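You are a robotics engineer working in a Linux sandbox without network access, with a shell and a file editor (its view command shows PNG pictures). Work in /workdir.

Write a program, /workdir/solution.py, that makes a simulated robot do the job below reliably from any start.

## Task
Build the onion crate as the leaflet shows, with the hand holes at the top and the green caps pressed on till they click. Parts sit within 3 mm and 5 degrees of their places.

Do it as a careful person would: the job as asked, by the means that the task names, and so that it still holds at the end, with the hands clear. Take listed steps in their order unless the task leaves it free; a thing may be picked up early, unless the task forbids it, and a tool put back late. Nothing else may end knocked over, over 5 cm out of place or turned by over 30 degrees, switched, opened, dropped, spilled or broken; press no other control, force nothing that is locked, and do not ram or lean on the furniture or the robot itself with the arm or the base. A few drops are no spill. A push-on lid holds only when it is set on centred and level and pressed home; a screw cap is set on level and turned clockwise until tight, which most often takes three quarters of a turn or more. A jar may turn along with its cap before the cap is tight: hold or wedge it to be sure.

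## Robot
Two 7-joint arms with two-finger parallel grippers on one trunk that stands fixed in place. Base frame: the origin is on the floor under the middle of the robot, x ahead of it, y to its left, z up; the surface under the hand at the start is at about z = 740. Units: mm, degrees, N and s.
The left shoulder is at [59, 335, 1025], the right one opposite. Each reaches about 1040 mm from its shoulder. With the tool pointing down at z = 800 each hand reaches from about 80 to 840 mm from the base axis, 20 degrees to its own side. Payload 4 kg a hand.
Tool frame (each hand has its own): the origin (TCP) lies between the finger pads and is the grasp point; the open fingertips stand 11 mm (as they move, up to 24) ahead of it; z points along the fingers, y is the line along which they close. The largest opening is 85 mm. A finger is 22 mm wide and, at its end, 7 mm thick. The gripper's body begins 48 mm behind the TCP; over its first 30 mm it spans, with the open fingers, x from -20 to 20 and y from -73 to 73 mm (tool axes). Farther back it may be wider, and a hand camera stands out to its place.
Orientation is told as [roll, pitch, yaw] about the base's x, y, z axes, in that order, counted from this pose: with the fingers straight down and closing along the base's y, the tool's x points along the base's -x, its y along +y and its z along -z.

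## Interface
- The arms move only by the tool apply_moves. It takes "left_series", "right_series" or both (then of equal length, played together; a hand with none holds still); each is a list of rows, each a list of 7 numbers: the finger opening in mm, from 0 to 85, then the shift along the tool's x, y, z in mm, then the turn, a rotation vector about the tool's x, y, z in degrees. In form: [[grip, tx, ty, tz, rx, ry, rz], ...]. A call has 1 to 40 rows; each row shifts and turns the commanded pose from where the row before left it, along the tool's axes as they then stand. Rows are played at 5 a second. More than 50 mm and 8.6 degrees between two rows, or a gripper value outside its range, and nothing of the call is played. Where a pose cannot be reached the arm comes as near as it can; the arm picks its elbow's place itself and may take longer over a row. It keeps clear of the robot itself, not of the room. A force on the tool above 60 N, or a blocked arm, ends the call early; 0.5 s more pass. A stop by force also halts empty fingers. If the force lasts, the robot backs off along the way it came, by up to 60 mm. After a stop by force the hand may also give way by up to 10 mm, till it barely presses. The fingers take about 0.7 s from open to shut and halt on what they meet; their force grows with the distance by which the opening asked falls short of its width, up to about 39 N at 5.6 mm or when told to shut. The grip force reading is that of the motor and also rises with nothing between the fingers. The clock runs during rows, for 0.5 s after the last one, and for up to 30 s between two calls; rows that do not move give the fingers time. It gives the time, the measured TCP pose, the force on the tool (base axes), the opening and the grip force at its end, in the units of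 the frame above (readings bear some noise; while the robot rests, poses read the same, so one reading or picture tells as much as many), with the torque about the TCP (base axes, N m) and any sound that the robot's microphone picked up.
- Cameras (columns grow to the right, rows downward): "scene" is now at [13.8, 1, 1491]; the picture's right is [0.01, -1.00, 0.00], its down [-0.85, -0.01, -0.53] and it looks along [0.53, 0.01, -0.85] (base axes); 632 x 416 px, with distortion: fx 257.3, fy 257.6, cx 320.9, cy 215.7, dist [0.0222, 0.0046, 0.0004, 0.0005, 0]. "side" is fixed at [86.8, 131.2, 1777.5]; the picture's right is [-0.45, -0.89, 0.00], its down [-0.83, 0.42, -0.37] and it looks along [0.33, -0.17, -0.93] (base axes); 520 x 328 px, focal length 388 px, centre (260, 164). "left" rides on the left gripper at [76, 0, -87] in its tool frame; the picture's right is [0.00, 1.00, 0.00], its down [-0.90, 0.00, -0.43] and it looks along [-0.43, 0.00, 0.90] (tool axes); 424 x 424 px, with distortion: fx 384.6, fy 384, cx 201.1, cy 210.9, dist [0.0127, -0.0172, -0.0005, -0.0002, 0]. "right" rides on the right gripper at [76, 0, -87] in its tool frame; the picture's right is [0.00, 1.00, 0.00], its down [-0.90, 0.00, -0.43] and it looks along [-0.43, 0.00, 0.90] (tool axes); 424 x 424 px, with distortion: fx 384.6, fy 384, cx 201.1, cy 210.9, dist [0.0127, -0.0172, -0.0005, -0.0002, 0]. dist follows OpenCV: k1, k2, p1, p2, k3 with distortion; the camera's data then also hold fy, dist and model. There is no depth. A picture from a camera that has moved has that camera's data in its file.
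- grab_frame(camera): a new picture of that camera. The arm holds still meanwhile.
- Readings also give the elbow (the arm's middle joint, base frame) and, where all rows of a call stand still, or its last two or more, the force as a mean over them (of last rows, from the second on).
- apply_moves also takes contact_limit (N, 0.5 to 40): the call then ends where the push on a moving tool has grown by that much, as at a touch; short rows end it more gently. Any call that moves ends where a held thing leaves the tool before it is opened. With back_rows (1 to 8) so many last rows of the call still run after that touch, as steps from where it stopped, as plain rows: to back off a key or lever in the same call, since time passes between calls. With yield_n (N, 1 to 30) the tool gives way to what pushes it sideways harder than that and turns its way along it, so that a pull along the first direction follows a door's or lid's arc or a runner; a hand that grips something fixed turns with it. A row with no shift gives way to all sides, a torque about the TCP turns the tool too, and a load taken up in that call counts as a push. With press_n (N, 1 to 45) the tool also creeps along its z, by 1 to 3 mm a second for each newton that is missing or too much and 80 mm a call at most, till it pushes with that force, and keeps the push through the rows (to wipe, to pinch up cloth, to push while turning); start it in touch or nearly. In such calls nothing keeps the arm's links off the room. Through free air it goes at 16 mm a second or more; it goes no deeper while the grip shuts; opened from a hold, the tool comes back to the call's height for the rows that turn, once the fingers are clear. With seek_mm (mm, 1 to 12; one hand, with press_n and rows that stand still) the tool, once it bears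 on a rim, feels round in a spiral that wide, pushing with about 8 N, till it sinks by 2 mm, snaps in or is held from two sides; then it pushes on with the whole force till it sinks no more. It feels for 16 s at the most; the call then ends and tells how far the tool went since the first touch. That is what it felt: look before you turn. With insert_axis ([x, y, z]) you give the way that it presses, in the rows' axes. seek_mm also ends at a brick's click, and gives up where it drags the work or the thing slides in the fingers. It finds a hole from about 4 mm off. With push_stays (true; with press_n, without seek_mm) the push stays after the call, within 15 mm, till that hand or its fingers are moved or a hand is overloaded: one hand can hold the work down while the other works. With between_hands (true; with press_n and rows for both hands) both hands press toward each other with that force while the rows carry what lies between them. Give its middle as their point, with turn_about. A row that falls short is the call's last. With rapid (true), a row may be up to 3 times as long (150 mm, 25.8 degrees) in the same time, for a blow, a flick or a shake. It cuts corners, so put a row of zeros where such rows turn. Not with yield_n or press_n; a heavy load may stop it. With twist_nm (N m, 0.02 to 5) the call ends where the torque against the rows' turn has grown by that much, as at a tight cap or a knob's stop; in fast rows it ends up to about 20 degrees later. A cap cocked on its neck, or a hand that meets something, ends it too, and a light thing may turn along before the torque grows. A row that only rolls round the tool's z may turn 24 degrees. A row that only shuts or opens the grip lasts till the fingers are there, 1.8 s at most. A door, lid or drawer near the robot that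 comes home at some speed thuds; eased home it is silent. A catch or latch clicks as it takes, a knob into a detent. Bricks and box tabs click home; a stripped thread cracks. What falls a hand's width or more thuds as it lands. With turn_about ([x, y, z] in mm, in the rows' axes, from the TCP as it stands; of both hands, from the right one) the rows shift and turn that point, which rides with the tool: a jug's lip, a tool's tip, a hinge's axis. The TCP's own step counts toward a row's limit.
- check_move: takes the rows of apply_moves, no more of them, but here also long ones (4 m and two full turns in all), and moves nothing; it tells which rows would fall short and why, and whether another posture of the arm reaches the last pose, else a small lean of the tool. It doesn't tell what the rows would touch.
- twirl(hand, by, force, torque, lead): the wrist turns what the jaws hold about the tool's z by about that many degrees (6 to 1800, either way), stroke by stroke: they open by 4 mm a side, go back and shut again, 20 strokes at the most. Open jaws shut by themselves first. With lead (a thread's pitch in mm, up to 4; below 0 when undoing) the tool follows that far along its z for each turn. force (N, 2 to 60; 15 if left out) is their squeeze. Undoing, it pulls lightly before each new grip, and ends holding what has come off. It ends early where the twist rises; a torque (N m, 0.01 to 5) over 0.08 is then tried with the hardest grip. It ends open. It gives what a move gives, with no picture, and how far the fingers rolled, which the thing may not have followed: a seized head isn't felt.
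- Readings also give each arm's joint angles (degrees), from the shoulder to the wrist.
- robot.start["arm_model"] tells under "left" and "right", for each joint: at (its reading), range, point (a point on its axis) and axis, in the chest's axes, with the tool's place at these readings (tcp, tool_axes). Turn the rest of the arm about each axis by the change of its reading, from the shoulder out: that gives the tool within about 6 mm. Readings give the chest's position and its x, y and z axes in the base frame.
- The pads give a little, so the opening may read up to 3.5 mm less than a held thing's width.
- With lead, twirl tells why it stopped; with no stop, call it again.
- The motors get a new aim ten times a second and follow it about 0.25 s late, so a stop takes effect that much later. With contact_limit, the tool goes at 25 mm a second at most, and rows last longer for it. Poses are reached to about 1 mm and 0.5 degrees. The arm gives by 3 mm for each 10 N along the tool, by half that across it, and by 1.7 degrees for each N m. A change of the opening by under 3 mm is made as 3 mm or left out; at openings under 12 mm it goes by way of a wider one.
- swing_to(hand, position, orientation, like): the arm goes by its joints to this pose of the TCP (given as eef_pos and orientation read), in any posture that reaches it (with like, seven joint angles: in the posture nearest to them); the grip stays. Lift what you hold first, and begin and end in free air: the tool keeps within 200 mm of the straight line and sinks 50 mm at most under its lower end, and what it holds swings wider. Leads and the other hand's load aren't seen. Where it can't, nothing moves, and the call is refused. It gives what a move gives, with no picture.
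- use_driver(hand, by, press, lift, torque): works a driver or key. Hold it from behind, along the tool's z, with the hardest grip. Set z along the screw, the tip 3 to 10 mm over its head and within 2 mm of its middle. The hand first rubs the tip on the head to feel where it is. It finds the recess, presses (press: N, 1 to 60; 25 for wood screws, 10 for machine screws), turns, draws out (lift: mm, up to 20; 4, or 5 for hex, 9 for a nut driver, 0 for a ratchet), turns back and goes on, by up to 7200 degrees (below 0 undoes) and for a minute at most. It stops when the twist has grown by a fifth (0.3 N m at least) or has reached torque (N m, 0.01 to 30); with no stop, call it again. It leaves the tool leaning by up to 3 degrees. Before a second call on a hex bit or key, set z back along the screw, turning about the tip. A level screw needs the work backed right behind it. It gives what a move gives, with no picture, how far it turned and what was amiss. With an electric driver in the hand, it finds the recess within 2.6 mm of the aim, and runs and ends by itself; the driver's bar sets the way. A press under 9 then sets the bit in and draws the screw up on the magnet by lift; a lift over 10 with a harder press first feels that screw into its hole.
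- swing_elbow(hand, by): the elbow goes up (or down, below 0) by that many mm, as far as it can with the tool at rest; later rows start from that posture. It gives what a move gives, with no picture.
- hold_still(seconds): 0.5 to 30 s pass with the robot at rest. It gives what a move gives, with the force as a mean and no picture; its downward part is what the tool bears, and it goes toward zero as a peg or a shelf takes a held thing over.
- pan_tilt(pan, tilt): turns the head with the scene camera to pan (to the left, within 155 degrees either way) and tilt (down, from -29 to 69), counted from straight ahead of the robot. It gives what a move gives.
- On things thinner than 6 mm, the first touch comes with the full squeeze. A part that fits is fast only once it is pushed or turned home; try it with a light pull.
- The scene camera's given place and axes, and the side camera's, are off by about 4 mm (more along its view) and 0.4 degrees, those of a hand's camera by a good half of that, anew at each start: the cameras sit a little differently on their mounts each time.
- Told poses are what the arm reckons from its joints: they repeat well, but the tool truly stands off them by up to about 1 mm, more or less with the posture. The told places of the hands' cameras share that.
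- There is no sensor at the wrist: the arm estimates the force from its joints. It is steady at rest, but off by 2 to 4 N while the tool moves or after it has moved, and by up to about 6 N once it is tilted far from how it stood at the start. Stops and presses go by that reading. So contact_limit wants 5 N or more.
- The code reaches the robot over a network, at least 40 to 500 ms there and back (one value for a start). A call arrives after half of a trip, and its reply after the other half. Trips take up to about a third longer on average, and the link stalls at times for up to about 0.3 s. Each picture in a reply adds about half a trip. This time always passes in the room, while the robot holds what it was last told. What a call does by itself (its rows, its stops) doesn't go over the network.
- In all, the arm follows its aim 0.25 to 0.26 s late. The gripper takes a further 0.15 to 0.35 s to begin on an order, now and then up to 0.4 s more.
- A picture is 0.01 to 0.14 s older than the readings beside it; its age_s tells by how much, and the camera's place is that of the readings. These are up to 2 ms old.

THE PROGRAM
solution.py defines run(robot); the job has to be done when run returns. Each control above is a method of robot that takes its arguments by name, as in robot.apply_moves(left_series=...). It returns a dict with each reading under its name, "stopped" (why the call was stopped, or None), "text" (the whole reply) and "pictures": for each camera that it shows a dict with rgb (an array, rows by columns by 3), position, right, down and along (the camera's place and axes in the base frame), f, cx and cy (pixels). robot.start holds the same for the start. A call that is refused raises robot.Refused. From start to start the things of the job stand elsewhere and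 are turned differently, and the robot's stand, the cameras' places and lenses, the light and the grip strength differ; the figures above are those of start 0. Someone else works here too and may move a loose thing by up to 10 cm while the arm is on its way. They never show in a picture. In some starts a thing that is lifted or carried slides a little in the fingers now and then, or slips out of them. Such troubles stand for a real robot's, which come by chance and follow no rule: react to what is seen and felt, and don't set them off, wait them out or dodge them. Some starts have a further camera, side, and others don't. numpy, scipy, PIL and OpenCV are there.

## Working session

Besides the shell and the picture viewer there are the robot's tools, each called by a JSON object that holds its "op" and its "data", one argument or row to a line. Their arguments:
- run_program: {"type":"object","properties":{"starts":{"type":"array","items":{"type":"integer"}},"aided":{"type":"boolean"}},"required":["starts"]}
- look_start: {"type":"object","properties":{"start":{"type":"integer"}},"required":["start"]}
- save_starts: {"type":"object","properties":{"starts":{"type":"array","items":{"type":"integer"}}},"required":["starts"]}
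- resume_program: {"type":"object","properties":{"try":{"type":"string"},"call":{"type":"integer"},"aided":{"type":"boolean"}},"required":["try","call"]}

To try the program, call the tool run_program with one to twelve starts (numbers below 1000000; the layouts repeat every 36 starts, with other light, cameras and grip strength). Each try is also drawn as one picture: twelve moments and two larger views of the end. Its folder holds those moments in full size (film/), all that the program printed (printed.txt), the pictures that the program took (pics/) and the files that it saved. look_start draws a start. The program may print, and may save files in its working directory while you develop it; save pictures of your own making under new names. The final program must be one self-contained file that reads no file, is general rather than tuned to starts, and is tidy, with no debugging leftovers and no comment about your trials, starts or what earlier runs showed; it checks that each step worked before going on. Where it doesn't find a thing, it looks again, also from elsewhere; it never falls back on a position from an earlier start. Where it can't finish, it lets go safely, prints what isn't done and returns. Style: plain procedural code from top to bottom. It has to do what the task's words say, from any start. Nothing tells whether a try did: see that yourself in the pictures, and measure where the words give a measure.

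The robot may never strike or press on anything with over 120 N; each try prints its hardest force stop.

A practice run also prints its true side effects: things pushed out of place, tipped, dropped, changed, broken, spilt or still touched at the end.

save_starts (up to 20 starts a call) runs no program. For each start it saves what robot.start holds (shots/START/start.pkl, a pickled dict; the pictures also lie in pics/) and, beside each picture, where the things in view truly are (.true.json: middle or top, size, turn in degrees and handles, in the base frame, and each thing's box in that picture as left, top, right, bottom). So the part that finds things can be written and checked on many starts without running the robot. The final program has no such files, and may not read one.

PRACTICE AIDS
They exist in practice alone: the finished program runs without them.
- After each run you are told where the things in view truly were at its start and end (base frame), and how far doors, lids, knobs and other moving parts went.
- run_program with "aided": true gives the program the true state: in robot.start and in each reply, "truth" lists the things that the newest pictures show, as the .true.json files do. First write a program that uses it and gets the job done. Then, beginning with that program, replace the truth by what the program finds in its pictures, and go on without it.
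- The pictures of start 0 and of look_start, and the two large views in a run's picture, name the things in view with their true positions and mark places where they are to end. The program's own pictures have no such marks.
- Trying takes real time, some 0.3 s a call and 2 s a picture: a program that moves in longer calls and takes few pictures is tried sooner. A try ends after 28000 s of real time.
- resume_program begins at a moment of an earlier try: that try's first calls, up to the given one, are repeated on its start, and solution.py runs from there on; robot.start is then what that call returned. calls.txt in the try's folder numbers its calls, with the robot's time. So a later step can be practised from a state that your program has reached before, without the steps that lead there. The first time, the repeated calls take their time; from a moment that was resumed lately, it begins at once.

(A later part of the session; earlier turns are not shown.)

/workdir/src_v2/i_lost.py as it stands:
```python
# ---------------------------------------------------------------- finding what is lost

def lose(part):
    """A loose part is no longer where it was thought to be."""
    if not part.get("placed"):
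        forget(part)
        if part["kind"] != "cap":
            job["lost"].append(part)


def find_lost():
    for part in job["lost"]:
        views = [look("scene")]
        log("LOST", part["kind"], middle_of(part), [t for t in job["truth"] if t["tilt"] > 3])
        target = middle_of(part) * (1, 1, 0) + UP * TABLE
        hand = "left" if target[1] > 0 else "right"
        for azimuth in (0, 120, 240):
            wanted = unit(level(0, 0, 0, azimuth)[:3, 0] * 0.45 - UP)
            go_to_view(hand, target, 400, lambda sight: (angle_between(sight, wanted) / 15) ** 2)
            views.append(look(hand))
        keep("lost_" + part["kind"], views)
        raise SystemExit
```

```bash
cd /workdir && cat src/g_put.py src/h_more.py
```

```text
# ---------------------------------------------------------------- putting a part in

def crate_body(across=3.0, turn=1.0):
    return body(crate_parts(), job["board"]["pose"], (across, across, 0, 0, 0, turn))


def watcher_body(view):
    """The two arms don't quite agree on where things are, so the idle hand's picture may shift a little."""
    return body([view], shifted(job["board"]["pose"], UP * 50), (1.5, 1.5, 0.7, 0.15, 0.15, 0.2))


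def seated(seat):
    return job["board"]["pose"] @ seat


def watch(hand, slot, others, aside=0):
    """Bring the idle hand's camera to where it sees a part go in, across the crate's corner."""
    board = job["board"]["pose"]
    target = apply(seated(slot["seats"][0]), SHAPES[slot["kind"]]["middle"]) + UP * slot["entry"] * 0.7

    def misfit(sight):
        x, y, z = sight @ board[:3, :3]
        wanted = {"end board": 30, "slat": 60, "rail": 60}.get(slot["kind"], 45) + aside
        across, down = np.degrees(np.arctan2(abs(y), abs(x))), np.degrees(np.arcsin(-z))
        return ((across - wanted) / 40) ** 2 + ((down - 28) / 25) ** 2 + max(SIDE[hand] * sight[1] + 0.3, 0)

    job[hand]["grip"] = 85
    return go_to_view(hand, target, 340, misfit, others)


def look_at_crate(hand):
    """Pictures from both hands, with the crate placed anew in them; none if it is no longer there."""
    views = [look(hand), look(OTHER[hand])]
    if job[hand]["holds"] is not None:
        job[hand]["holds"]["pose"] = views[0]["tool"] @ job[hand]["in hand"]
    crate, watcher, results = crate_body(), watcher_body(views[1]), []
    for span in (0, 4, 12):
        move_body(crate, np.zeros(6))
        move_body(watcher, np.zeros(6))
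        if span:
            search(views[:1], crate, (span, span, 0, 0, 0, span / 4), 2)
        move_body(watcher, -best_step(views[1:], crate_parts(), watcher["about"], (7, 7, 0, 0, 0, 0), 2))
        fit(views, [crate, watcher], reaches=(3, 2.5, 2.5))
        results.append((share_found(crate_parts()) - span / 300, crate["step"], watcher["step"]))
        if results[-1][0] > 0.82:
            break
    share, crate_step, watcher_step = max(results, key=lambda result: result[0])
    log("  crate", crate_step[[0, 1, 5]], share, len(results), int(job["board"]["shown"]), watcher_step[:3])  #DEV
    if share <= 0.6: keep("nocrate", views)  #DEV
    move_body(crate, crate_step * (share > 0.6))
    move_body(watcher, watcher_step)
    return views if share > 0.6 else []


def locate_in_fingers(hand, views):
    """Find the held part in pictures, the hand's own first; it may have slid or turned in the fingers.
    Returns a body for fitting it further."""
    part, tool = job[hand]["holds"], views[0]["tool"]
    y, up = tool[:3, 1], between_fingers(tool[:3, 1])
    about = from_axes(apply(tool, (0, 0, 5)), [np.cross(y, up), y, up])
    is_cap = part["kind"] == "cap"
    spread = (1.5, 0.6, 1.5, 0.05, 0.05, 0.05) if is_cap else (1.5, 0.6, 1.5, 0.5, 1.5, 0.5)
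    part["pose"] = tool @ job[hand]["in hand"]
    locate(views, [part], about, spread, (5, 0, 8, 0, 0, 0) if is_cap else (10, 0, 30, 0, 14, 0))
    return body([part], about, spread)


def locate_over_crate(hand):
    """Measure where the held part is against the crate. Returns the tool's true pose, or None."""
    part, views = job[hand]["holds"], look_at_crate(hand)
    if not views:
        return None
    before = part["pose"]  #DEV
    held = locate_in_fingers(hand, views)
    fit(views, [crate_body(1, 0.3), watcher_body(views[1]), held], reaches=(2.5, 2.5))
    job[hand]["in hand"] = inv(views[0]["tool"]) @ part["pose"]
    log("  held", step_of(inv(held["about"]) @ part["pose"] @ inv(before) @ held["about"]), "f", part["found"], int(part["shown"]), truth_near(part["kind"], middle_of(part)))  #DEV
    keep("held_" + part["kind"], views)  #DEV
    return views[0]["tool"]


def offsets(part, pose):
    """How far the part stands sideways, and how high, at its worst, from where it would be at that pose."""
    form = SHAPES[part["kind"]]
    points = np.array([(0, 0, 0), form["middle"]]) if part["kind"] == "cap" else box_corners(form["bounds"])
    off = apply(part["pose"], points) - apply(pose, points)
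    return norm(off[:, :2], axis=1).max(), off[:, 2].max()


def line_up(hand, slot, seat):
    """Bring the held part just over its seat, correcting by the pictures till it is true."""
    part = job[hand]["holds"]
    for attempt in range(6):
        tool = locate_over_crate(hand)
        if tool is None:
            return False
        wanted = shifted(seated(seat), UP * (slot["entry"] + 4))
        aside, above = offsets(part, wanted)
        log("  off", step_of(inv(wanted) @ part["pose"]), aside)  #DEV
        if above < 8 and aside < 0.55 + 0.2 * attempt:
            return True
        if clearance(seated(seat) @ inv(job[hand]["in hand"]), opening(hand), others_than(part)) <= 0:
            return False
        aim = steer(hand, tool, wanted @ inv(job[hand]["in hand"]), 0.65 if aside < 2 and above < 8 else 1.0)
        move(hand, [shifted(aim, UP * max(job[hand]["aim"][2, 3] - aim[2, 3], 6))], stride=20)
        move(hand, [aim], stride=20, rest=2, contact_limit=12)
    return False


def insert(hand, slot, seat):
    """Line the held part up and lower it into its seat, anew if it catches. Returns whether it went in."""
    part, bias = job[hand]["holds"], np.zeros(3)
    for attempt in range(3):
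        if not line_up(hand, slot, shifted(seat, bias)):
            return False
        short = offsets(part, seated(seat))[1]
        short -= push_down(hand, short + 3, 8)
        log("down short", short)  #DEV
        if short < 4:
            return True
        if part["kind"] in ("post", "cap") or short < slot["entry"] - 3:
            push_down(hand, short + 5, 16)
        if locate_over_crate(hand) is None:
            return False
        aside, above = offsets(part, seated(seat))
        log("then", aside, above, step_of(inv(seated(seat)) @ part["pose"]))  #DEV
        if aside < 4 and above < 4:
            return True
        drift = apply(inv(job["board"]["pose"]), part["pose"][:3, 3]) - seat[:3, 3]
        bias = np.clip(bias - 0.7 * drift, -1, 1) * (1, 1, 0)
        move_by(hand, UP * max(slot["entry"] + 6 - above, 4), stride=10)
    return False


def press(hand, force):
    """Push down firmly, then ease off."""
    aim = job[hand]["aim"]
    went = push_down(hand, 0.8 * force, force)
    move(hand, [shifted(aim, UP * (1.5 - went))], stride=5)


def has_clicked():
    return "snap" in job["heard"] or "click" in job["heard"]


def choose_seat(hand, slots):
    """The best of these slots, and its seat, for the held part as it now sits in the fingers."""
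    part, choices = job[hand]["holds"], []
    for slot in slots:
        for seat in slot["seats"]:
            put = seated(seat) @ inv(job[hand]["in hand"])
            strain = reach_strain(hand, put, underside(hand))
            if strain < 1 and put[2, 2] < -0.3 and clearance(put, opening(hand), others_than(part)) > 0:
                choices.append((strain - put[2, 2], slot, seat))
    if not choices:
        raise Setback(f"the {part['kind']} cannot be put in as it sits in the fingers")
    return min(choices, key=lambda choice: choice[0])[1:]


def put_in(hand, slots, slot=None, seat=None):
    """Put the held part into a slot, or else into the best of these. Returns the slot."""
    part = job[hand]["holds"]
    job["heard"] = ""
    for aside in (0, -25, 25, -10):
        if seat is None:
            park(hand)
            find_crate(OTHER[hand])
            slot, seat = choose_seat(hand, slots)
            put = seated(seat) @ inv(job[hand]["in hand"])
            watch(OTHER[hand], slot, [put, raised(put, underside(hand))], aside)
        above = raised(seated(seat) @ inv(job[hand]["in hand"]), underside(hand))
        if travel(hand, above, rest=2) and insert(hand, slot, seat):
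            for force in (28, 38) if part["kind"] == "cap" else (14,):
                if not has_clicked() or part["kind"] != "cap":
                    press(hand, force)
            let_go(hand)
            confirm_seated(hand, part, seat)
            return slot
        seat = None
    raise Setback(f"the {part['kind']} would not go in")


def confirm_seated(hand, part, seat):
    """See that a part that was let go sits home, and press it down if it stands proud."""
    is_cap = part["kind"] == "cap"
    for attempt in range(3):
        part["pose"] = seated(seat)
        views = look_at_crate(hand)
        if not views:
            break
        part["pose"] = seated(seat)
        found = locate(views, [part], part["pose"], (1, 1, 2) + (0.05 if is_cap else 0.7,) * 3, (2, 2, 14, 0, 0, 0), 0.75)
        aside, above = offsets(part, seated(seat))
        log("placed", step_of(inv(seated(seat)) @ part["pose"]), found, aside, above, job["heard"], truth_near(part["kind"], middle_of(part)))  #DEV
        keep("placed_" + part["kind"], views)  #DEV
        if found < (0.35 if is_cap else 0.5) or aside > 6:
            break
        if has_clicked() if is_cap else above < 2.2:
            part.update(placed=True, pose=seated(seat))
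            return
        tap_down(hand, part, 40 if is_cap else 22)
    lose(part)
    raise Setback(f"the {part['kind']} is not in its seat")


def tap_down(hand, part, force):
    """Press on a part's top with the shut fingertips."""
    form = SHAPES[part["kind"]]
    top = apply(part["pose"], (0, 0, form["bounds"][:, 5].max()))
    poses = [tool_pose(top, yaw, (0, lean)) @ frame(-Z * fingertip(0)) for yaw in range(0, 360, 30) for lean in (0, -15, 15)]
    poses = [pose for pose in poses if clearance(pose, 0, others_than(part)) > 0]
    for pose in sorted(poses, key=lambda pose: posture(hand, pose)["strain"] + 10 * pose[2, 2])[:3]:
        job[hand]["grip"] = 0
        if travel(hand, shifted(pose, UP * 15), rest=3):
            move(hand, [steer(hand, look(hand)["tool"], shifted(pose, UP * 10))], rest=2)
            push_down(hand, 40, 7)
            press(hand, force)
            job[hand]["gap"] = 0
            return let_go(hand)


# ---------------------------------------------------------------- turning a cap the right way up

def cap_goals(tilts):
    """Goals for setting a cap down on the empty post rack, between its holes, at one of these tilts.
    A lying cap is to point to the right, from where the hand can lean best."""
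    spots = apply(job["right mat"]["pose"], [(0, y, 17) for y in (-64, 0, 64)])

    def goals(part, grasp):
        spin = level(0, 0, 0, np.degrees(np.arctan2(grasp[0, 1], grasp[1, 1] + 1e-6)))
        turns = [(tilt, frame(turn=(0, sign * tilt, 0)) @ spin @ frame(-SHAPES["cap"]["middle"]))
                 for tilt in tilts for sign in (1, -1)]
        for tilt, turned in turns if tilts[0] or abs(grasp[2, 1]) < 0.2 else ():
            lean = angle_between((turned @ grasp)[:3, 2], -UP)
            heights = apply(turned @ grasp, box_corners(hand_boxes(36)))[:, 2]
            height = max(13, 2 - heights[:8].min(), -14 - heights.min())
            for spot, yaw in itertools.product(spots, range(0, 360, 30)) if lean < 62 and height < 19 else ():
                goal = level(*(spot + UP * height), yaw) @ turned
                misfit = (angle_between(goal[:3, 2] * (1, 1, 0), (0.6, -1, 0)) / 20) ** 2 if tilts[0] else (tilt / 15) ** 2
                yield misfit + (lean / 30) ** 2 + (height - 13) / 5, goal

    return goals


def turn_cap(cap):
    """Turn a fallen cap upright, or else to where that can be done next time."""
    for tilts in ((0, 12, 24), (106,)):
        for hand in ("right", "left"):
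            for way in ways_to_carry(hand, [cap], cap_goals(tilts)):
                log("turn", hand, way["cost"], way["room"], "leans", yaw_and_lean(way["pick"])[1], yaw_and_lean(way["goal"] @ way["grasp"])[1], "to", way["goal"][:3, 3], way["goal"][:3, 2])  #DEV
                park(OTHER[hand])
                if hover_over(hand, way) and can_carry(hand, way):
                    take(hand, way)
                    travel(hand, shifted(way["goal"] @ way["grasp"], UP * 8))
                    push_down(hand, 10, 6)
                    let_go(hand)
                    cap.update(pose=way["goal"], seen=False)
                    return True
    return False


# ---------------------------------------------------------------- passing a part from hand to hand

def leaving_room(part, grasp):
    """As a goal, the place where a part lies; with a cost for gripping it where the other hand should."""
    _, x, z = min(GRIPS[part["kind"]][0]["points"])
    return [(3 * max(1 - norm(grasp[[0, 2], 3] - (x, z)) / 45, 0), part["pose"])]


def ways_to_take_over(hand, given, slots):
    """The ways for a hand to grip a part that the other holds as given, and to put it into a slot."""
    SHAPES["hand"] = fixture(*np.vstack([hand_boxes(given["how"][key]) for key in ("width", "gap")]) + (-4, 4) * 3)
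    ways = []
    for seat in (seated(seat) for slot in slots for seat in slot["seats"]):
        giver = new_part("hand", seat @ given["grasp"])
        job["things"].append(giver)
        ways += ways_to_carry(hand, [new_part(given["part"]["kind"], seat)], lambda part, grasp: [(0, seat)], 2)
        forget(giver)
    return sorted(ways, key=lambda way: way["cost"])


def meeting_pose(hand, given, taken):
    """The best pose in the air for passing a part on from this hand to the other; or None."""
    choices = []
    leans = range(-60, 61, 20)
    for x, yaw, lean_x, lean_y in itertools.product((400, 500), range(0, 360, 30), leans, leans):
        tool = tool_pose((x, 0, TABLE + 300), yaw, (lean_x, lean_y))
        other = tool @ inv(given["grasp"]) @ taken["grasp"]
        if max(tool[2, 2], other[2, 2]) < -0.45 and SIDE[hand] * (other - tool)[1, 2] > 0.8:
            strain = max(posture(hand, tool)["strain"], posture(OTHER[hand], other)["strain"],
                         posture(OTHER[hand], other @ frame(-Z * 90))["strain"])
            if strain < 0.7:
                choices.append((2 * strain + max(tool[2, 2], other[2, 2]) - SIDE[hand] * (other - tool)[1, 2], tool))
    return min(choices, key=lambda choice: choice[0])[1] @ inv(given["grasp"]) if choices else None


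def hand_over(hand, taken, meeting):
    """Hold a part out in the air, let the other hand grip it, and let go."""
    taker, part, how = OTHER[hand], job[hand]["holds"], taken["how"]
    job[taker].update(grip=how["gap"] + 14, gap=how["gap"], width=how["width"])
    if not travel(hand, meeting @ inv(job[hand]["in hand"]), rest=3):
        raise Setback(f"the {part['kind']} could not be held out")
    own = look(hand)
    locate_in_fingers(hand, [own])
    job[hand]["in hand"] = inv(own["tool"]) @ part["pose"]
    log("held out", step_of(inv(meeting) @ part["pose"]), part["found"], int(part["shown"]), opening(hand))  #DEV
    waiting = part["pose"] @ taken["grasp"] @ frame(-Z * 90)
    gripped = travel(taker, waiting) and move(taker, [waiting @ frame(Z * 40)], rest=3)
    if gripped:
        view = look(taker)
        before = part["pose"]  #DEV
        found = locate([view], [part], frame(middle_of(part)), (2, 2, 2, 0.5, 0.5, 0.5), (6, 6, 6, 0, 0, 0), 0.8)
        log("take over", step_of(inv(before) @ part["pose"]), found, int(part["shown"]))  #DEV
        keep("over", [view, own])  #DEV
        gripped = found > 0.5 and move(taker, [steer(taker, view["tool"], part["pose"] @ taken["grasp"])], contact_limit=10)
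    if not (gripped and set_grip(taker, 0) and is_holding(taker)):
        withdraw(taker)
        raise Setback(f"the {part['kind']} could not be passed on")
    job[taker].update({"holds": part, "in hand": inv(taken["grasp"]), "origin": part["home"]})
    withdraw(hand)


def withdraw(hand):
    """Open the fingers and draw them back along their length, then go to the side."""
    job[hand]["holds"] = None
    set_grip(hand, job[hand]["gap"] + 2)
    move(hand, [job[hand]["aim"] @ frame(-Z * 90)], stride=15)
    park(hand)


# ---------------------------------------------------------------- keeping the crate within reach

def overreach(board):
    """By how much the crate's seats lie farther out than the hands work well."""
    corners = apply(board, [(x, y, 0) for x, y in CORNERS]) - job["right"]["shoulder"]
    sides = apply(board, [(0, 65, 0), (0, -65, 0)]) - job["left"]["shoulder"]
    return max(norm(corners[:, :2], axis=1).max() - 745, norm(sides[:, :2], axis=1).max() - 650)


def nearer_place():
    """The smallest shift of the board, clear of everything else, that brings it within reach."""
    board = job["board"]["pose"]
    mats = [job["left mat"], job["right mat"]]
    front = max(apply(mat["pose"], SHAPES[mat["kind"]]["wire"])[:, 0].min() for mat in mats)
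    others = [thing for thing in job["things"] if not is_among(thing, crate_parts())]
    wire = np.vstack([apply(thing["pose"], SHAPES[thing["kind"]]["wire"]) for thing in others])
    wire = wire[wire[:, 2] < TABLE + 30] * (1, 1, 0) + UP * (board[2, 3] - 1)

    def room(shift):
        return distance_to_boxes(apply(inv(shifted(board, shift)), wire), SHAPES["board"]["boxes"])

    least = min(room(np.zeros(3)) - 1, 12)
    shifts = [np.array([x, y, 0.0]) for x in range(-220, 1, 10) for y in range(-100, 101, 10)]
    for shift in sorted(shifts, key=lambda s: 10 * max(overreach(shifted(board, s)), 0) + norm(s)):
        on_table = apply(shifted(board, shift), SHAPES["board"]["wire"])[:, 0].min() > front
        if on_table and all(room(shift * t) > least for t in (1, 0.75, 0.5, 0.25)):
            return shift
    return np.zeros(3)


def draw_crate_nearer():
    """Slide the crate nearer by a post or an end board that already stands in it."""
    shift = nearer_place()
    log("draw", overreach(job["board"]["pose"]), shift, overreach(shifted(job["board"]["pose"], shift)))  #DEV
    handles = [part for part in crate_parts() if part["kind"] in ("post", "end board")]
    for way in ways_to_carry("right", handles if norm(shift) > 15 else [],
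                             lambda part, grasp: [(0, shifted(part["pose"], shift))], 3):
        park("left")
        if hover_over("right", way) and can_reach("right", [way["pick"], shifted(way["pick"], shift)]):
            pose = way["part"]["pose"]
            grip_part("right", way)
            way["part"]["pose"], before = pose, measured("right")
            move_by("right", shift - UP, stride=6)
            log("drawn", job["now"]["right_ft_force"], job["now"]["right_ft_torque"])  #DEV
            for part in crate_parts():
                part["pose"] = shifted(part["pose"], (measured("right") - before)[:3, 3] * (1, 1, 0))
            let_go("right")
            park("right")
            find_crate("left")
            return


def find_crate(hand):
    """Place the crate exactly from above; if it isn't there, search for it from farther up."""
    job[hand]["grip"] = 85
    for distance, span, turn in ((360, 24, 5), (480, 130, 45), (360, 24, 5), (520, 200, 90), (360, 24, 5)):
        go_to_view(hand, middle_of(job["board"]), distance, lambda sight: (1 + sight[2]) * 6)
        view = look(hand)
        crate = crate_body(200, 90)
        search([view], crate, (span, span, 0, 0, 0, turn), 5.0)
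        search([view], crate, (8, 8, 0, 0, 0, 2), 2.0)
        fit([view], [crate], reaches=(4, 3, 2.5, 2.5))
        log("board", crate["step"], share_found(crate_parts()), job["board"]["shown"], step_of(job["board"]["pose"]))  #DEV
        keep("board", [view])  #DEV
        if share_found(crate_parts()) < 0.62:
            move_body(crate, np.zeros(6))
        elif span < 50:
            return
    raise Setback("the crate was not found")
```

```bash
cd /workdir && cat src/i_lost.py src/z_run.py src/dev.py
```

```text
# ---------------------------------------------------------------- finding what is lost

def unexplained(view):
    """Edge maps of the edges of wood in a picture that don't belong to any known part."""
    edges = visible_edges(view, view["parts"])
    column, row = np.round(edges["pixels"]).astype(int).T
    known = np.zeros(edge_maps(view).shape, np.float32)
    for slant in (-1, 0, 1):
        known[(sector_of(*edges["tangent"].T) + slant) % 8, row, column] = 1
    known = np.array([cv2.dilate(layer, np.ones((5, 5))) for layer in known])
    return edge_maps(view) * (1 - known) * cv2.dilate(np.float32(colour_maps(view)["wood"]), np.ones((5, 5)))


def line_frames(starts, ends):
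    """Frames at the middles of lines, with their x axes along them."""
    poses = np.tile(np.eye(4), (len(starts), 1, 1))
    along = unit(ends - starts)
    across = unit(np.cross(along, (0.31, 0.57, 0.76)))
    poses[:, :3] = np.stack([along, across, np.cross(along, across), (starts + ends) / 2], 2)
    return poses


def strange_lines(views, maps):
    """The straight unexplained edges in space, as their two ends, the clearest first."""
    heights = np.arange(TABLE, TABLE + 160, 2.0)
    steps = np.linspace(-0.5, 0.5, 20)
    lines = []
    for view, own in zip(views, maps):
        channels = [np.uint8(np.clip(view["image"][..., k] * 255, 0, 255)) for k in (0, 2)]
        segments = np.vstack([cv2.createLineSegmentDetector().detect(channel)[0].reshape(-1, 2, 2) for channel in channels])
        runs = segments[:, 1] - segments[:, 0]
        column, row = np.moveaxis(np.round(segments.mean(1)[:, None] + 0.9 * steps[:, None] * runs[:, None]).astype(int), 2, 0)
        strength = own[sector_of(*runs.T)[:, None], row.clip(0, own.shape[1] - 1), column.clip(0, own.shape[2] - 1)].mean(1)
        for a, b in segments[np.argsort(-norm(runs, axis=1) * (strength - 0.15))[:14]]:
            starts, ends = np.array([at_height(view, pixel, heights[:, None]) for pixel in (a, b)])
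            starts, ends = np.repeat(starts, len(heights), 0), np.tile(ends, (len(heights), 1))
            poses = line_frames(starts, ends)
            poses[:, :3, 0] = ends - starts
            score = sum(support(other, layers, poses, np.outer(steps, X), np.tile(X, (20, 1)), np.full(20, 0.05))
                        for other, layers in zip(views, maps))
            best = score.argmax()
            lines.append((score[best] ** 2 * norm(b - a), starts[best], ends[best]))
    distinct = []
    for _, start, end in sorted(lines, key=lambda line: -line[0]):
        if all(norm(np.cross([start - a, end - a], unit(b - a)), axis=1).max() > 3 for a, b in distinct):
            distinct.append((start, end))
    return distinct[:10]


def poses_along(views, maps, kind, start, end):
    """For each long edge of a part laid along a line, its best pose, as (score, pose)."""
    form = SHAPES[kind]
    points, directions, _ = (column[::len(column) // 90 + 1] for column in form["edges"])
    line = line_frames(start[None], end[None])[0]
    for a, b in form["long edges"] + [edge[::-1] for edge in form["long edges"]]:
        own = inv(line_frames(a[None], b[None])[0])
        play = abs(norm(b - a) - norm(end - start)) / 2 + 4
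        width = norm(apply(own, form["outline"])[:, 1:], axis=1).max()
        grid = np.array([(slide, 0, 0, turn, 0, 0) for slide in np.arange(-play, play + 2, 4.0)
                         for turn in np.arange(0, 360, 230 / width)])
        poses = line @ frames(grid) @ own
        poses = poses[(poses[:, 2] @ np.c_[form["outline"], np.ones(8)].T).min(1) > TABLE - 8]
        if len(poses):
            score = sum(support(view, layers, poses, points, directions, np.ones(len(points))) for view, layers in zip(views, maps))
            yield score.max(), poses[score.argmax()]


def evidence(views, maps, part):
    """By how much more of a part's edges the pictures show than they lack, counting no known edge."""
    total = 0
    for view, layers in zip(views, maps):
        edges = visible_edges(view, [part])
        offset, sure = match_edges(view, edges, 2.5)
        hit = (np.abs(offset) < 1) & (sure > 0.1)
        column, row = np.round(edges["pixels"]).astype(int).T
        total += edges["weight"] @ np.where(hit, np.minimum(layers[sector_of(*edges["tangent"].T), row, column] / 0.2, 1), -0.7)
    return total


def find_stray(views, kind):
    """The pose of a part of this kind that the pictures show and that isn't known yet; or None."""
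    maps = [widened(unexplained(view), 3.5) for view in views]
    guesses = [guess for line in strange_lines(views, maps) for guess in poses_along(views, maps, kind, *line)]
    solid = [thing for thing in views[0]["parts"] if thing["kind"] in WOODEN]
    outline, tried, results = SHAPES[kind]["outline"], [], []
    for _, pose in sorted(guesses, key=lambda guess: -guess[0]):
        if len(tried) < 30 and all(norm(apply(pose - other, outline), axis=1).max() > 4 for other in tried):
            tried.append(pose)
            part = new_part(kind, pose)
            seen = [dict(view, parts=view["parts"] + [part]) for view in views]
            fit(seen, [body([part], pose @ frame(SHAPES[kind]["middle"]), (4, 4, 4, 4, 4, 4))], reaches=(4, 3, 2.5))
            if apply(part["pose"], SHAPES[kind]["wire"])[:, 2].min() > TABLE - 3 and not is_inside(part, solid, 2.9):
                results.append((evidence(seen, maps, part), part))
    for score, part in sorted(results, key=lambda result: -result[0])[:6]:  #DEV
        log("   stray", kind, score, part["found"], int(part["shown"]), middle_of(part), part["pose"][:3, 0], part["pose"][:3, 2])  #DEV
    score, part = max(results, key=lambda result: result[0], default=(0, None))
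    if score < 40:
        return None
    if kind in ("slat", "rail") and part["pose"][2, 2] < 0:
        return part["pose"] @ frame(2 * SHAPES[kind]["middle"], (180, 0, 0))
    return part["pose"]


def take_stock(views):
    """Place the known parts anew in these pictures; loose ones that should show and don't are lost."""
    parts = [thing for kind in WOODEN for thing in loose(kind)]
    fit(views, [crate_body()] + [resting(part, 2.0, 1.0) for part in parts])
    log("stock", share_found(crate_parts()), [(part["kind"][0], round(part["found"], 2), int(part["shown"])) for part in parts])  #DEV
    for part in parts:
        if part["shown"] > 150 and part["found"] < 0.5:
            lose(part)


def likely_places():
    """Places round which to search: the crate, the mats, and the table in front of them and behind."""
    middles = [middle_of(job[name]) for name in ("board", "right mat", "left mat")]
    return middles + [middle + X * ahead for ahead in (-170, 150) for middle in middles]


def find_lost():
    """Search for the lost parts, round where each was last seen and then all over the table."""
    places = [middle_of(part) for part in job["lost"]] + likely_places()
    for attempt in range(12):
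        if not job["lost"] or not places:
            return
        place = np.r_[places.pop(0)[:2], TABLE + 30]
        views = views_round(place, 400, 28)
        if len(views) < 2:
            continue
        take_stock(views)
        keep("lost_" + job["lost"][0]["kind"], views)  #DEV
        for part in job["lost"]:
            pose = find_stray(views, part["kind"])
            if pose is not None:
                part["pose"] = pose
                if norm((middle_of(part) - place)[:2]) > 90:
                    places.insert(0, middle_of(part))
                else:
                    part["stray"] = True
                    job["things"].append(part)
                    log("FOUND", part["kind"], middle_of(part), "on board", step_of(inv(job["board"]["pose"]) @ pose), truth_near(part["kind"], middle_of(part)))  #DEV
        job["lost"] = [part for part in job["lost"] if not is_among(part, job["things"])]


def search_for_caps():
    """Look for caps with the scene camera, and then with the hands where that can't see."""
    for hand in OTHER:
        park(hand)
    note_caps(look("scene"))
    for place in likely_places():
        for view in views_round(place, 400, 20) if not loose("cap") else ():
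            note_caps(view)


# ---------------------------------------------------------------- the job

def leaflet_steps():
    """The leaflet's steps in order. Each has slots: a kind of part, the poses on the board in which
    it sits right, and how far above them it enters."""
    def slot(kind, x, y, z, yaws, entry):
        return {"kind": kind, "seats": [level(x, y, z, yaw) for yaw in yaws], "entry": entry}

    steps = [[slot("post", x, y, 0, [180 + 90 * k], TENON) for k, (x, y) in enumerate(CORNERS)],
             [slot("end board", x, 0, 0, (90, 270), POST_HEIGHT) for x in (105, -105)]]
    steps += [[slot("slat", 0, y, z, (0, 180), POST_HEIGHT - z) for y in (65, -65)] for z in (0, 34, 68)]
    steps.append([slot("rail", 0, y, POST_HEIGHT, (0, 180), PIN_HEIGHT) for y in (65, -65)])
    steps.append([slot("cap", x, y, POST_HEIGHT + 10, range(0, 360, 30), PIN_HEIGHT - 10) for x, y in CORNERS])
    return steps


def upright_caps():
    """A cap that stands ready, in a list: it is searched for, and turned over, if need be."""
    for attempt in range(12):
        if not loose("cap"):
            search_for_caps()
        cap = min(loose("cap"), key=lambda cap: (not cap.get("seen"), middle_of(cap)[1]), default=None)
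        if cap is None:
            break
        if not cap.get("seen"):
            inspect_cap(cap)
        elif cap["pose"][2, 2] > 0.9:
            return [cap]
        elif not turn_cap(cap):
            break
    return []


def carry_directly(parts, slots):
    """Take one of these parts and put it into a slot, the nearest if that can be done. Returns the slot."""
    usual = USUAL_HAND[slots[0]["kind"]]
    for hand in (usual, OTHER[usual]):
        for slot in sorted(slots, key=lambda slot: norm(seated(slot["seats"][0])[:3, 3] - job[hand]["shoulder"])):
            for way in ways_to_carry(hand, parts, lambda part, grasp: [(0, seated(seat)) for seat in slot["seats"]]):
                log("WAY", hand, slot["kind"], way["cost"], "room", way["room"], "grasp", way["grasp"][:3, 3], yaw_and_lean(way["grasp"])[1], "rolls", int(posture(hand, way["pick"])["roll"]), int(posture(hand, way["goal"] @ way["grasp"])["roll"]))  #DEV
                put = way["goal"] @ way["grasp"]
                path = [put] + thinned(over_the_top(hand, way["pick"], put, way["points"]))
                if hover_over(hand, way) and watch(OTHER[hand], slot, path) and can_carry(hand, way):
                    seat = inv(job["board"]["pose"]) @ way["goal"]
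                    take(hand, way)
                    return put_in(hand, slots, slot, seat)
    return None


def carry_by_both_hands(parts, slots):
    """Pick a fallen part up as it lies and pass it to the other hand, which puts it in. Returns the slot."""
    usual = USUAL_HAND[slots[0]["kind"]]
    for hand in (OTHER[usual], usual):
        for given in ways_to_carry(hand, parts, leaving_room, 12):
            for taken in ways_to_take_over(OTHER[hand], given, slots)[:3]:
                meeting = meeting_pose(hand, given, taken)
                if meeting is not None:
                    log("PASS", hand, given["cost"], given["room"], given["grasp"][:3, 3], given["how"]["width"], "taker", taken["cost"], taken["room"], taken["grasp"][:3, 3], yaw_and_lean(taken["grasp"])[1])  #DEV
                    park(OTHER[hand])
                    if hover_over(hand, given) and can_carry(hand, dict(given, goal=meeting)):
                        take(hand, given)
                        hand_over(hand, taken, meeting)
                        return put_in(OTHER[hand], slots)
    return None


def add_part(slots):
    """Fill one of these slots, with a part that has gone astray if there is one. Returns the slot."""
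    kind = slots[0]["kind"]
    if len(crate_parts()) > 1 and overreach(job["board"]["pose"]) > 25:
        draw_crate_nearer()
    parts = upright_caps() if kind == "cap" else loose(kind)
    strays = [part for part in parts if part.get("stray")]
    filled = (carry_directly(strays, slots) or carry_by_both_hands(strays, slots)
              or carry_directly([part for part in parts if not part.get("stray")], slots))
    if filled is None:
        for part in strays:
            lose(part)
        raise Setback(f"no {kind} could be taken")
    return filled


def empty_hands():
    for hand in OTHER:
        if job[hand]["holds"] is not None:
            park(OTHER[hand])
            put_back(hand)
    for hand in OTHER:
        park(hand)


def fill_a_slot(slots, afresh):
    """One attempt at a step. After a setback the hands are emptied and everything is found anew."""
    if afresh:
        empty_hands()
        find_crate("left")
        find_lost()
    return add_part(slots)


def get_ready(pan, tilt):
    survey(pan, tilt)
    calibrate("right")
    calibrate("left")
    find_crate("left")
    return True


def persist(action, attempts):
    """Do something with each set of arguments in turn, till it works. Returns its result, or None."""
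    for arguments in attempts:
        try:
            return action(*arguments)
        except (Setback, job["robot"].Refused) as setback:
            print("Setback:", setback)
            log("SETBACK", setback)  #DEV
    return None


def run(robot):
    wake_up(robot)
    steps = leaflet_steps()
    ready = persist(get_ready, [(0, 56), (10, 50), (-10, 62)])
    steps = resume(steps)  #DEV
    while ready and steps:
        checkpoint(steps)  #DEV
        filled = persist(fill_a_slot, [(steps[0], attempt > 0) for attempt in range(8)])
        if filled is None:
            break
        steps[0] = [slot for slot in steps[0] if slot is not filled]
        steps = [slots for slots in steps if slots]
    persist(empty_hands, [()] * 3)
    missing = [f"{len(slots)} x {slots[0]['kind']}" for slots in steps]
    print("Not done: " + ", ".join(missing) if missing else "The crate is built.")


# ---- development hooks
import pickle, time
np.set_printoptions(precision=2, suppress=True, linewidth=200)
LOG = open("log.txt", "w")
KEPT = [0]
def log(*a):
    print("%6.1f" % job["now"]["time_s"], *[round(float(x), 2) if isinstance(x, (float, np.floating)) else x for x in a], file=LOG, flush=True)
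def keep(name, views):
    KEPT[0] += 1
    slim = lambda p: {k: v for k, v in p.items() if k in ("kind", "pose", "found", "shown", "placed")}
    out = []
    for v in views:
        d = {k: x for k, x in v.items() if k not in ("image", "parts", "edge maps", "colours")}
        d["png"] = cv2.imencode(".png", np.round(v["image"] * 255).astype(np.uint8))[1]
        d["parts"] = [slim(p) for p in v["parts"]]
        out.append(d)
    pickle.dump(out, open("k%03d_%s.pkl" % (KEPT[0], name.replace(" ", "_")), "wb"))

def note_reply(hand):
    r = job["now"]
    for key in set(r) - set(job["robot"].start):
        if not any(w in key for w in ("mean force", "joints allow", "stopped in row", "truth")): log("   NEW", key, str(r[key])[:150])
    if r["stopped"] and "as much as was asked" not in r["stopped"]: log("   STOP", r["stopped"][:200])
def truth_near(kind, point, reply=None):
    name = {"post": "corner post", "rail": "top rail", "cap": "ball cap", "board": "bottom board"}.get(kind, kind)
    t = [x for x in job.get("truth", []) if x["name"] == name]
    if not t: return None
    t = min(t, key=lambda x: norm(np.array(x["centre"]) - point))
    return np.array(t["centre"]) - point, t["yaw"], t["tilt"]
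RESUME, DROP = None, {}
def checkpoint(steps):
    state = {k: v for k, v in job.items() if k not in ("robot", "now", "truth")}
    n = job["robot"].calls
    pickle.dump((state, steps), open("s%04d.pkl" % n, "wb"))
    log("CHECKPOINT call", n, steps[0][0]["kind"], len(steps[0]), "cpu", time.process_time())
def resume(steps):
    return job.pop("steps", steps)
class Proxy:
    def __init__(self, robot):
        self.robot, self.calls, self.start, self.Refused = robot, 0, robot.start, robot.Refused
        self.rng = np.random.default_rng(int(time.time() * 1000) % 1000003)
    def __getattr__(self, name):
        def call(**k):
            self.calls += 1
            return getattr(self.robot, name)(**k)
        return call
    def apply_moves(self, **k):
        self.calls += 1
        hand = "left" if "left_series" in k else "right"
        rows, part = k[hand + "_series"], job[hand]["holds"]
        if part is not None and DROP and rows[0][0] == 0:
            if "drop" not in part:
                part["drop"] = self.rng.integers(*DROP.get("rows", (3, 42))) if self.rng.random() < DROP.get(part["kind"], 0) else 1e9
            if part["drop"] < len(rows) and (part["pose"][2, 3] > 880 or "contact_limit" not in k):
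                n, part["drop"] = int(part["drop"]), 1e9
                wide = float(job[hand]["width"] + 8)
                on = (rows + [[0.0] * 7] * 2)[n:n + 2]
                new = rows[:n] + [[wide] + r[1:] for r in on] + [[wide] + [0.0] * 6] * 3 + [[0.0] * 7] * 4
                for first in range(0, len(new), 40):
                    r = dict(self.robot.apply_moves(**{hand + "_series": new[first:first + 40]}))
                self.calls += first // 40
                log("INJECTED drop of", part["kind"], r[hand + "_eef_pos"], "on board", apply(inv(job["board"]["pose"]), r[hand + "_eef_pos"]), r.get("heard"))
                job[hand]["aim"] = list(itertools.accumulate(np.array(new)[:, 1:], stepped, initial=job[hand]["aim"]))[-1]
                job["now"] = r
                raise Setback("injected slip")
            part["drop"] -= len(rows) * (part["drop"] >= len(rows))
        return self.robot.apply_moves(**k)
_run = run
def run(robot):
    global wake_up, get_ready
    robot = Proxy(robot)
    if RESUME:
        def wake_up(robot):
            state, steps = pickle.load(open("/workdir/runs/%s/s%04d.pkl" % RESUME, "rb"))
            job.update(state, robot=robot, steps=steps)
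            robot.calls = RESUME[1]
            robot.start = job["now"] = robot.hold_still(seconds=0.5)
        get_ready = lambda *a: True
    _run(robot)
```

```bash
cd /workdir && ls runs | tail -12 && ls runs/018_start3 | head -20 && grep -n "CHECKPOINT" runs/018_start3/log.txt && awk '/CHECKPOINT call 440/{f=1} f' runs/018_start3/log.txt | cut -c1-230 | head -70
```

```text
014_start4
014_start5
014_start7
014_start8
014_start9
015_start0
016_start0
017_start0
018_start0
018_start12
018_start3
018_start7
calls.txt
film
film.png
k001_cal_right.pkl
k002_cal_left.pkl
k003_board.pkl
k004_take_post.pkl
k005_held_post.pkl
k006_board.pkl
k007_lost_post.pkl
k008_take_post.pkl
k009_held_post.pkl
k010_held_post.pkl
k011_held_post.pkl
k012_placed_post.pkl
k013_take_post.pkl
k014_held_post.pkl
k015_held_post.pkl
k016_held_post.pkl
k017_held_post.pkl
19:  71.6 CHECKPOINT call 30 post 4 cpu 7.82
59: 210.0 CHECKPOINT call 97 post 3 cpu 20.51
80: 268.5 CHECKPOINT call 131 post 2 cpu 23.62
98: 320.1 CHECKPOINT call 160 post 1 cpu 26.4
187: 601.1 CHECKPOINT call 296 end board 2 cpu 71.81
226: 767.3 CHECKPOINT call 372 end board 1 cpu 93.06
251: 823.5 CHECKPOINT call 408 slat 2 cpu 96.96
271: 885.4 CHECKPOINT call 440 slat 1 cpu 102.18
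 885.4 CHECKPOINT call 440 slat 1 cpu 102.18
 885.4 WAY left slat 0.32 room (3.0, 0) grasp [ 2.08 -0.   29.46] [-0.   10.03] rolls -100 134
 896.4 take slat [-0.12 -1.82 -0.   -0.07  0.    0.69] found 0.91 251 lag [-1.19  0.95 -2.81] (array([ 0.33, -0.13,  0.  ]), -94.0, 0)
 903.0 gripped True 6.8 [-0.6, -0.9, 2.2]
 904.3 INJECTED drop of slat [603.9, 78.0, 950.3] on board [  1.44  61.36 192.3 ] None
 913.3 SETBACK injected slip
 932.6 board [ 0.37  0.46 -0.   -0.   -0.   -0.06] 0.85 148.14 [543.01  76.39 758.    -0.    -0.   -87.54]
 936.5    view left 45 3 -124
 942.9    view left 135 7 34
 946.4    view left 225 8 -18
 952.6    view left 315 3 130
 952.6 stock 0.83 [('s', np.float64(0.97), 21), ('s', np.float64(0.97), 43), ('s', np.float64(0.86), 22), ('s', np.float64(0.86), 68), ('r', np.float64(0.96), 117), ('r', np.float64(0.6), 187)]
 952.6    stray slat 451.57 0.84 625 [677.4   79.92 743.65] [ 0.06 -1.   -0.  ] [-1.   -0.06  0.04]
 952.6    stray slat 349.72 0.82 515 [678.01  79.89 742.18] [ 0.06 -1.    0.  ] [0.99 0.06 0.08]
 952.6    stray slat 346.35 0.8 532 [678.28  80.   749.68] [-0.06  1.    0.01] [0.88 0.05 0.47]
 952.6    stray slat 346.03 0.8 532 [678.28  80.01 749.69] [ 0.06 -1.   -0.01] [-0.88 -0.05 -0.47]
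 952.6    stray slat 345.9 0.8 532 [678.28  79.99 749.69] [ 0.06 -1.   -0.01] [0.88 0.05 0.47]
 952.6    stray slat 344.76 0.8 532 [678.27  80.   749.68] [-0.06  1.    0.01] [-0.88 -0.05 -0.47]
 952.6 FOUND slat [677.4   79.92 743.65] on board [  1.57 151.71 -15.03  87.72   0.9    0.89] (array([ 0.6 ,  0.08, -0.65]), 93.0, 90)
 952.6 WAY left slat 0.25 room (3.9, 0) grasp [ 2.08 -0.   29.46] [-0.   10.04] rolls -100 134
 975.7 take slat [ 0.01  0.02  0.   -0.04 -0.    0.05] found 1.0 251 lag [-1.85  1.91 -3.53] (array([ 0.3 , -0.51,  0.  ]), -94.0, 0)
 982.4 gripped True 6.8 [0.6, -1.6, 0.6]
 990.6   crate [ 0.44 -0.5  -0.12] 0.82 3 276 [-1.55 -2.12  0.83]
 990.6   held [ 0.73  0.17 -0.41  0.93  0.45 -0.22] f 0.83 229 (array([0.05, 0.87, 0.45]), 92.0, 1)
 990.6   off [-1.25 -2.84 55.56  1.18  0.91 -0.53] 4.51
 997.1   crate [-0.04 -0.09  0.1 ] 0.81 3 274 [-1.57 -2.27  0.82]
 997.1   held [-0.61  0.03 -0.4   0.22  0.01  0.07] f 0.82 281 (array([0.05, 0.87, 0.52]), 93.0, 1)
 997.1   off [-0.64  0.94 -0.52  0.1  -0.08  0.26] 1.54
1001.6   crate [-0.03 -0.13 -0.06] 0.81 3 273 [-1.53 -2.39  0.8 ]
1001.6   held [-0.11 -0.14  0.34  0.15 -0.05 -0.18] f 0.83 272 (array([0.24, 0.86, 0.69]), 93.0, 1)
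1001.6   off [-0.75 -0.04  0.31  0.28 -0.12  0.15] 0.94
1008.3   push 110.53 8 stopped [  1.4  -0.8 -84.7] [1.6, -2.2, -1.0]
1008.3 down short 22.83
1011.4   push 27.83 16 stopped [ 0.  -0.4 -8.4] [1.1, -1.1, 0.1]
1011.4   crate [-3.67 -0.17  0.45] 0.49 3 192 [ 0.92 -0.67 -0.64]
1023.8 board [-2.11 -2.73  0.   -0.   -0.    0.85] 0.85 76.35 [539.15  77.74 758.    -0.    -0.   -86.84]
1034.2   crate [-0.61  1.06 -0.33] 0.81 3 329 [-1.8  -3.96 -1.03]
1034.2   held [ 2.08 -0.07  2.53  0.18 11.42 -0.18] f 0.85 240 (array([0.64, 0.85, 0.62]), -87.0, 11)
1034.2   off [-2.45  4.65 58.68 -0.13 10.87 -0.63] 8.17
1045.4 board [ 0.47 -0.67  0.    0.   -0.    0.32] 0.84 145.45 [539.49  77.91 758.    -0.    -0.   -86.85]
1045.4 SETBACK the slat cannot be put in as it sits in the fingers
1060.6   push 175.07 7 - [   1.9    0.2 -174.9] [0.1, 0.7, 3.9]
1071.6 board [-0.4   0.42  0.    0.   -0.   -0.23] 0.87 149.15 [539.89  78.33 758.    -0.    -0.   -87.08]
1075.6    view left 45 3 -102
1080.1    view left 135 4 -33
1085.1    view left 225 4 40
1090.0    view left 315 3 128
1090.0 stock 0.85 [('s', np.float64(0.96), 496), ('s', np.float64(0.98), 695), ('s', np.float64(0.91), 548), ('s', np.float64(0.96), 34), ('r', np.float64(0.98), 992), ('r', np.float64(0.84), 975)]
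1090.0    stray slat 653.95 0.87 695 [476.33 385.23 765.  ] [0.07 1.   0.  ] [-0.01  0.01 -1.  ]
1090.0    stray slat 652.65 0.97 690 [476.58 385.03 764.74] [-0.07 -1.   -0.  ] [ 0.01 -0.    1.  ]
1090.0    stray slat 652.36 0.96 693 [476.51 385.11 764.8 ] [-0.07 -1.   -0.  ] [-0.01  0.   -1.  ]
1090.0    stray slat 652.06 0.97 692 [476.51 385.13 764.8 ] [-0.07 -1.   -0.  ] [ 0.01 -0.    1.  ]
1090.0    stray slat 652.05 0.97 692 [476.51 385.14 764.8 ] [0.07 1.   0.  ] [-0.01  0.   -1.  ]
1090.0    stray slat 652.02 0.97 692 [476.51 385.12 764.8 ] [-0.07 -1.   -0.  ] [ 0.01 -0.    1.  ]
1090.0 FOUND slat [476.33 385.23 765.  ] on board [-309.5   -47.57  -10.      0.45    0.8   173.05] (array([ 0.67, -0.23, -0.  ]), -94.0, 0)
1090.0 WAY left slat 0.32 room (3.9, 0) grasp [15.05  0.   27.92] [0.   0.26] rolls -79 129
1111.8 take slat [-0.25 -0.17  0.    0.05 -0.   -0.08] found 1.0 247 lag [-0.33  1.13 -1.1 ] (array([ 0.5 ,  0.03, -0.  ]), -94.0, 0)
1118.3 gripped True 6.8 [1.0, -0.2, 1.7]
1126.6   crate [0.13 0.72 0.23] 0.83 1 287 [-2.68 -1.3   0.58]
1126.6   held [-1.04  0.4   0.38  1.32  0.39  0.3 ] f 0.87 230 (array([ 0.02, -0.5 ,  0.74]), 92.0, 1)
1126.6   off [ 0.31 -3.33 53.27  1.32  0.96 -0.47] 4.99
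1132.1   crate [ 0.92 -0.39 -0.25] 0.82 1 279 [-1.99 -1.71  0.54]
1132.1   held [ 0.85 -0.22 -0.75  0.49  0.05 -0.2 ] f 0.9 217 (array([0.17, 0.98, 0.36]), 93.0, 1)
1132.1   off [-0.81  0.8  -0.35  0.77  0.03  0.05] 1.2
1135.9   crate [-0.51 -0.    0.02] 0.83 1 279 [-2.58 -1.75  0.57]
1135.9   held [-0.83 -0.    0.41  0.33 -0.1  -0.06] f 0.82 218 (array([ 0.22, -0.48,  1.01]), 93.0, 2)
1135.9   off [-0.52  0.71 -0.    0.59 -0.02 -0.08] 1.01
1139.8   crate [ 0.64 -0.05 -0.06] 0.82 3 280 [-2.08 -1.8   0.54]
1139.8   held [ 0.34 -0.01 -0.22  0.24 -0.02 -0.02] f 0.88 218 (array([-0.27,  0.38,  1.12]), 93.0, 2)
1139.8   off [-0.21  0.13 -0.12  0.34 -0.03 -0.1 ] 0.38
```

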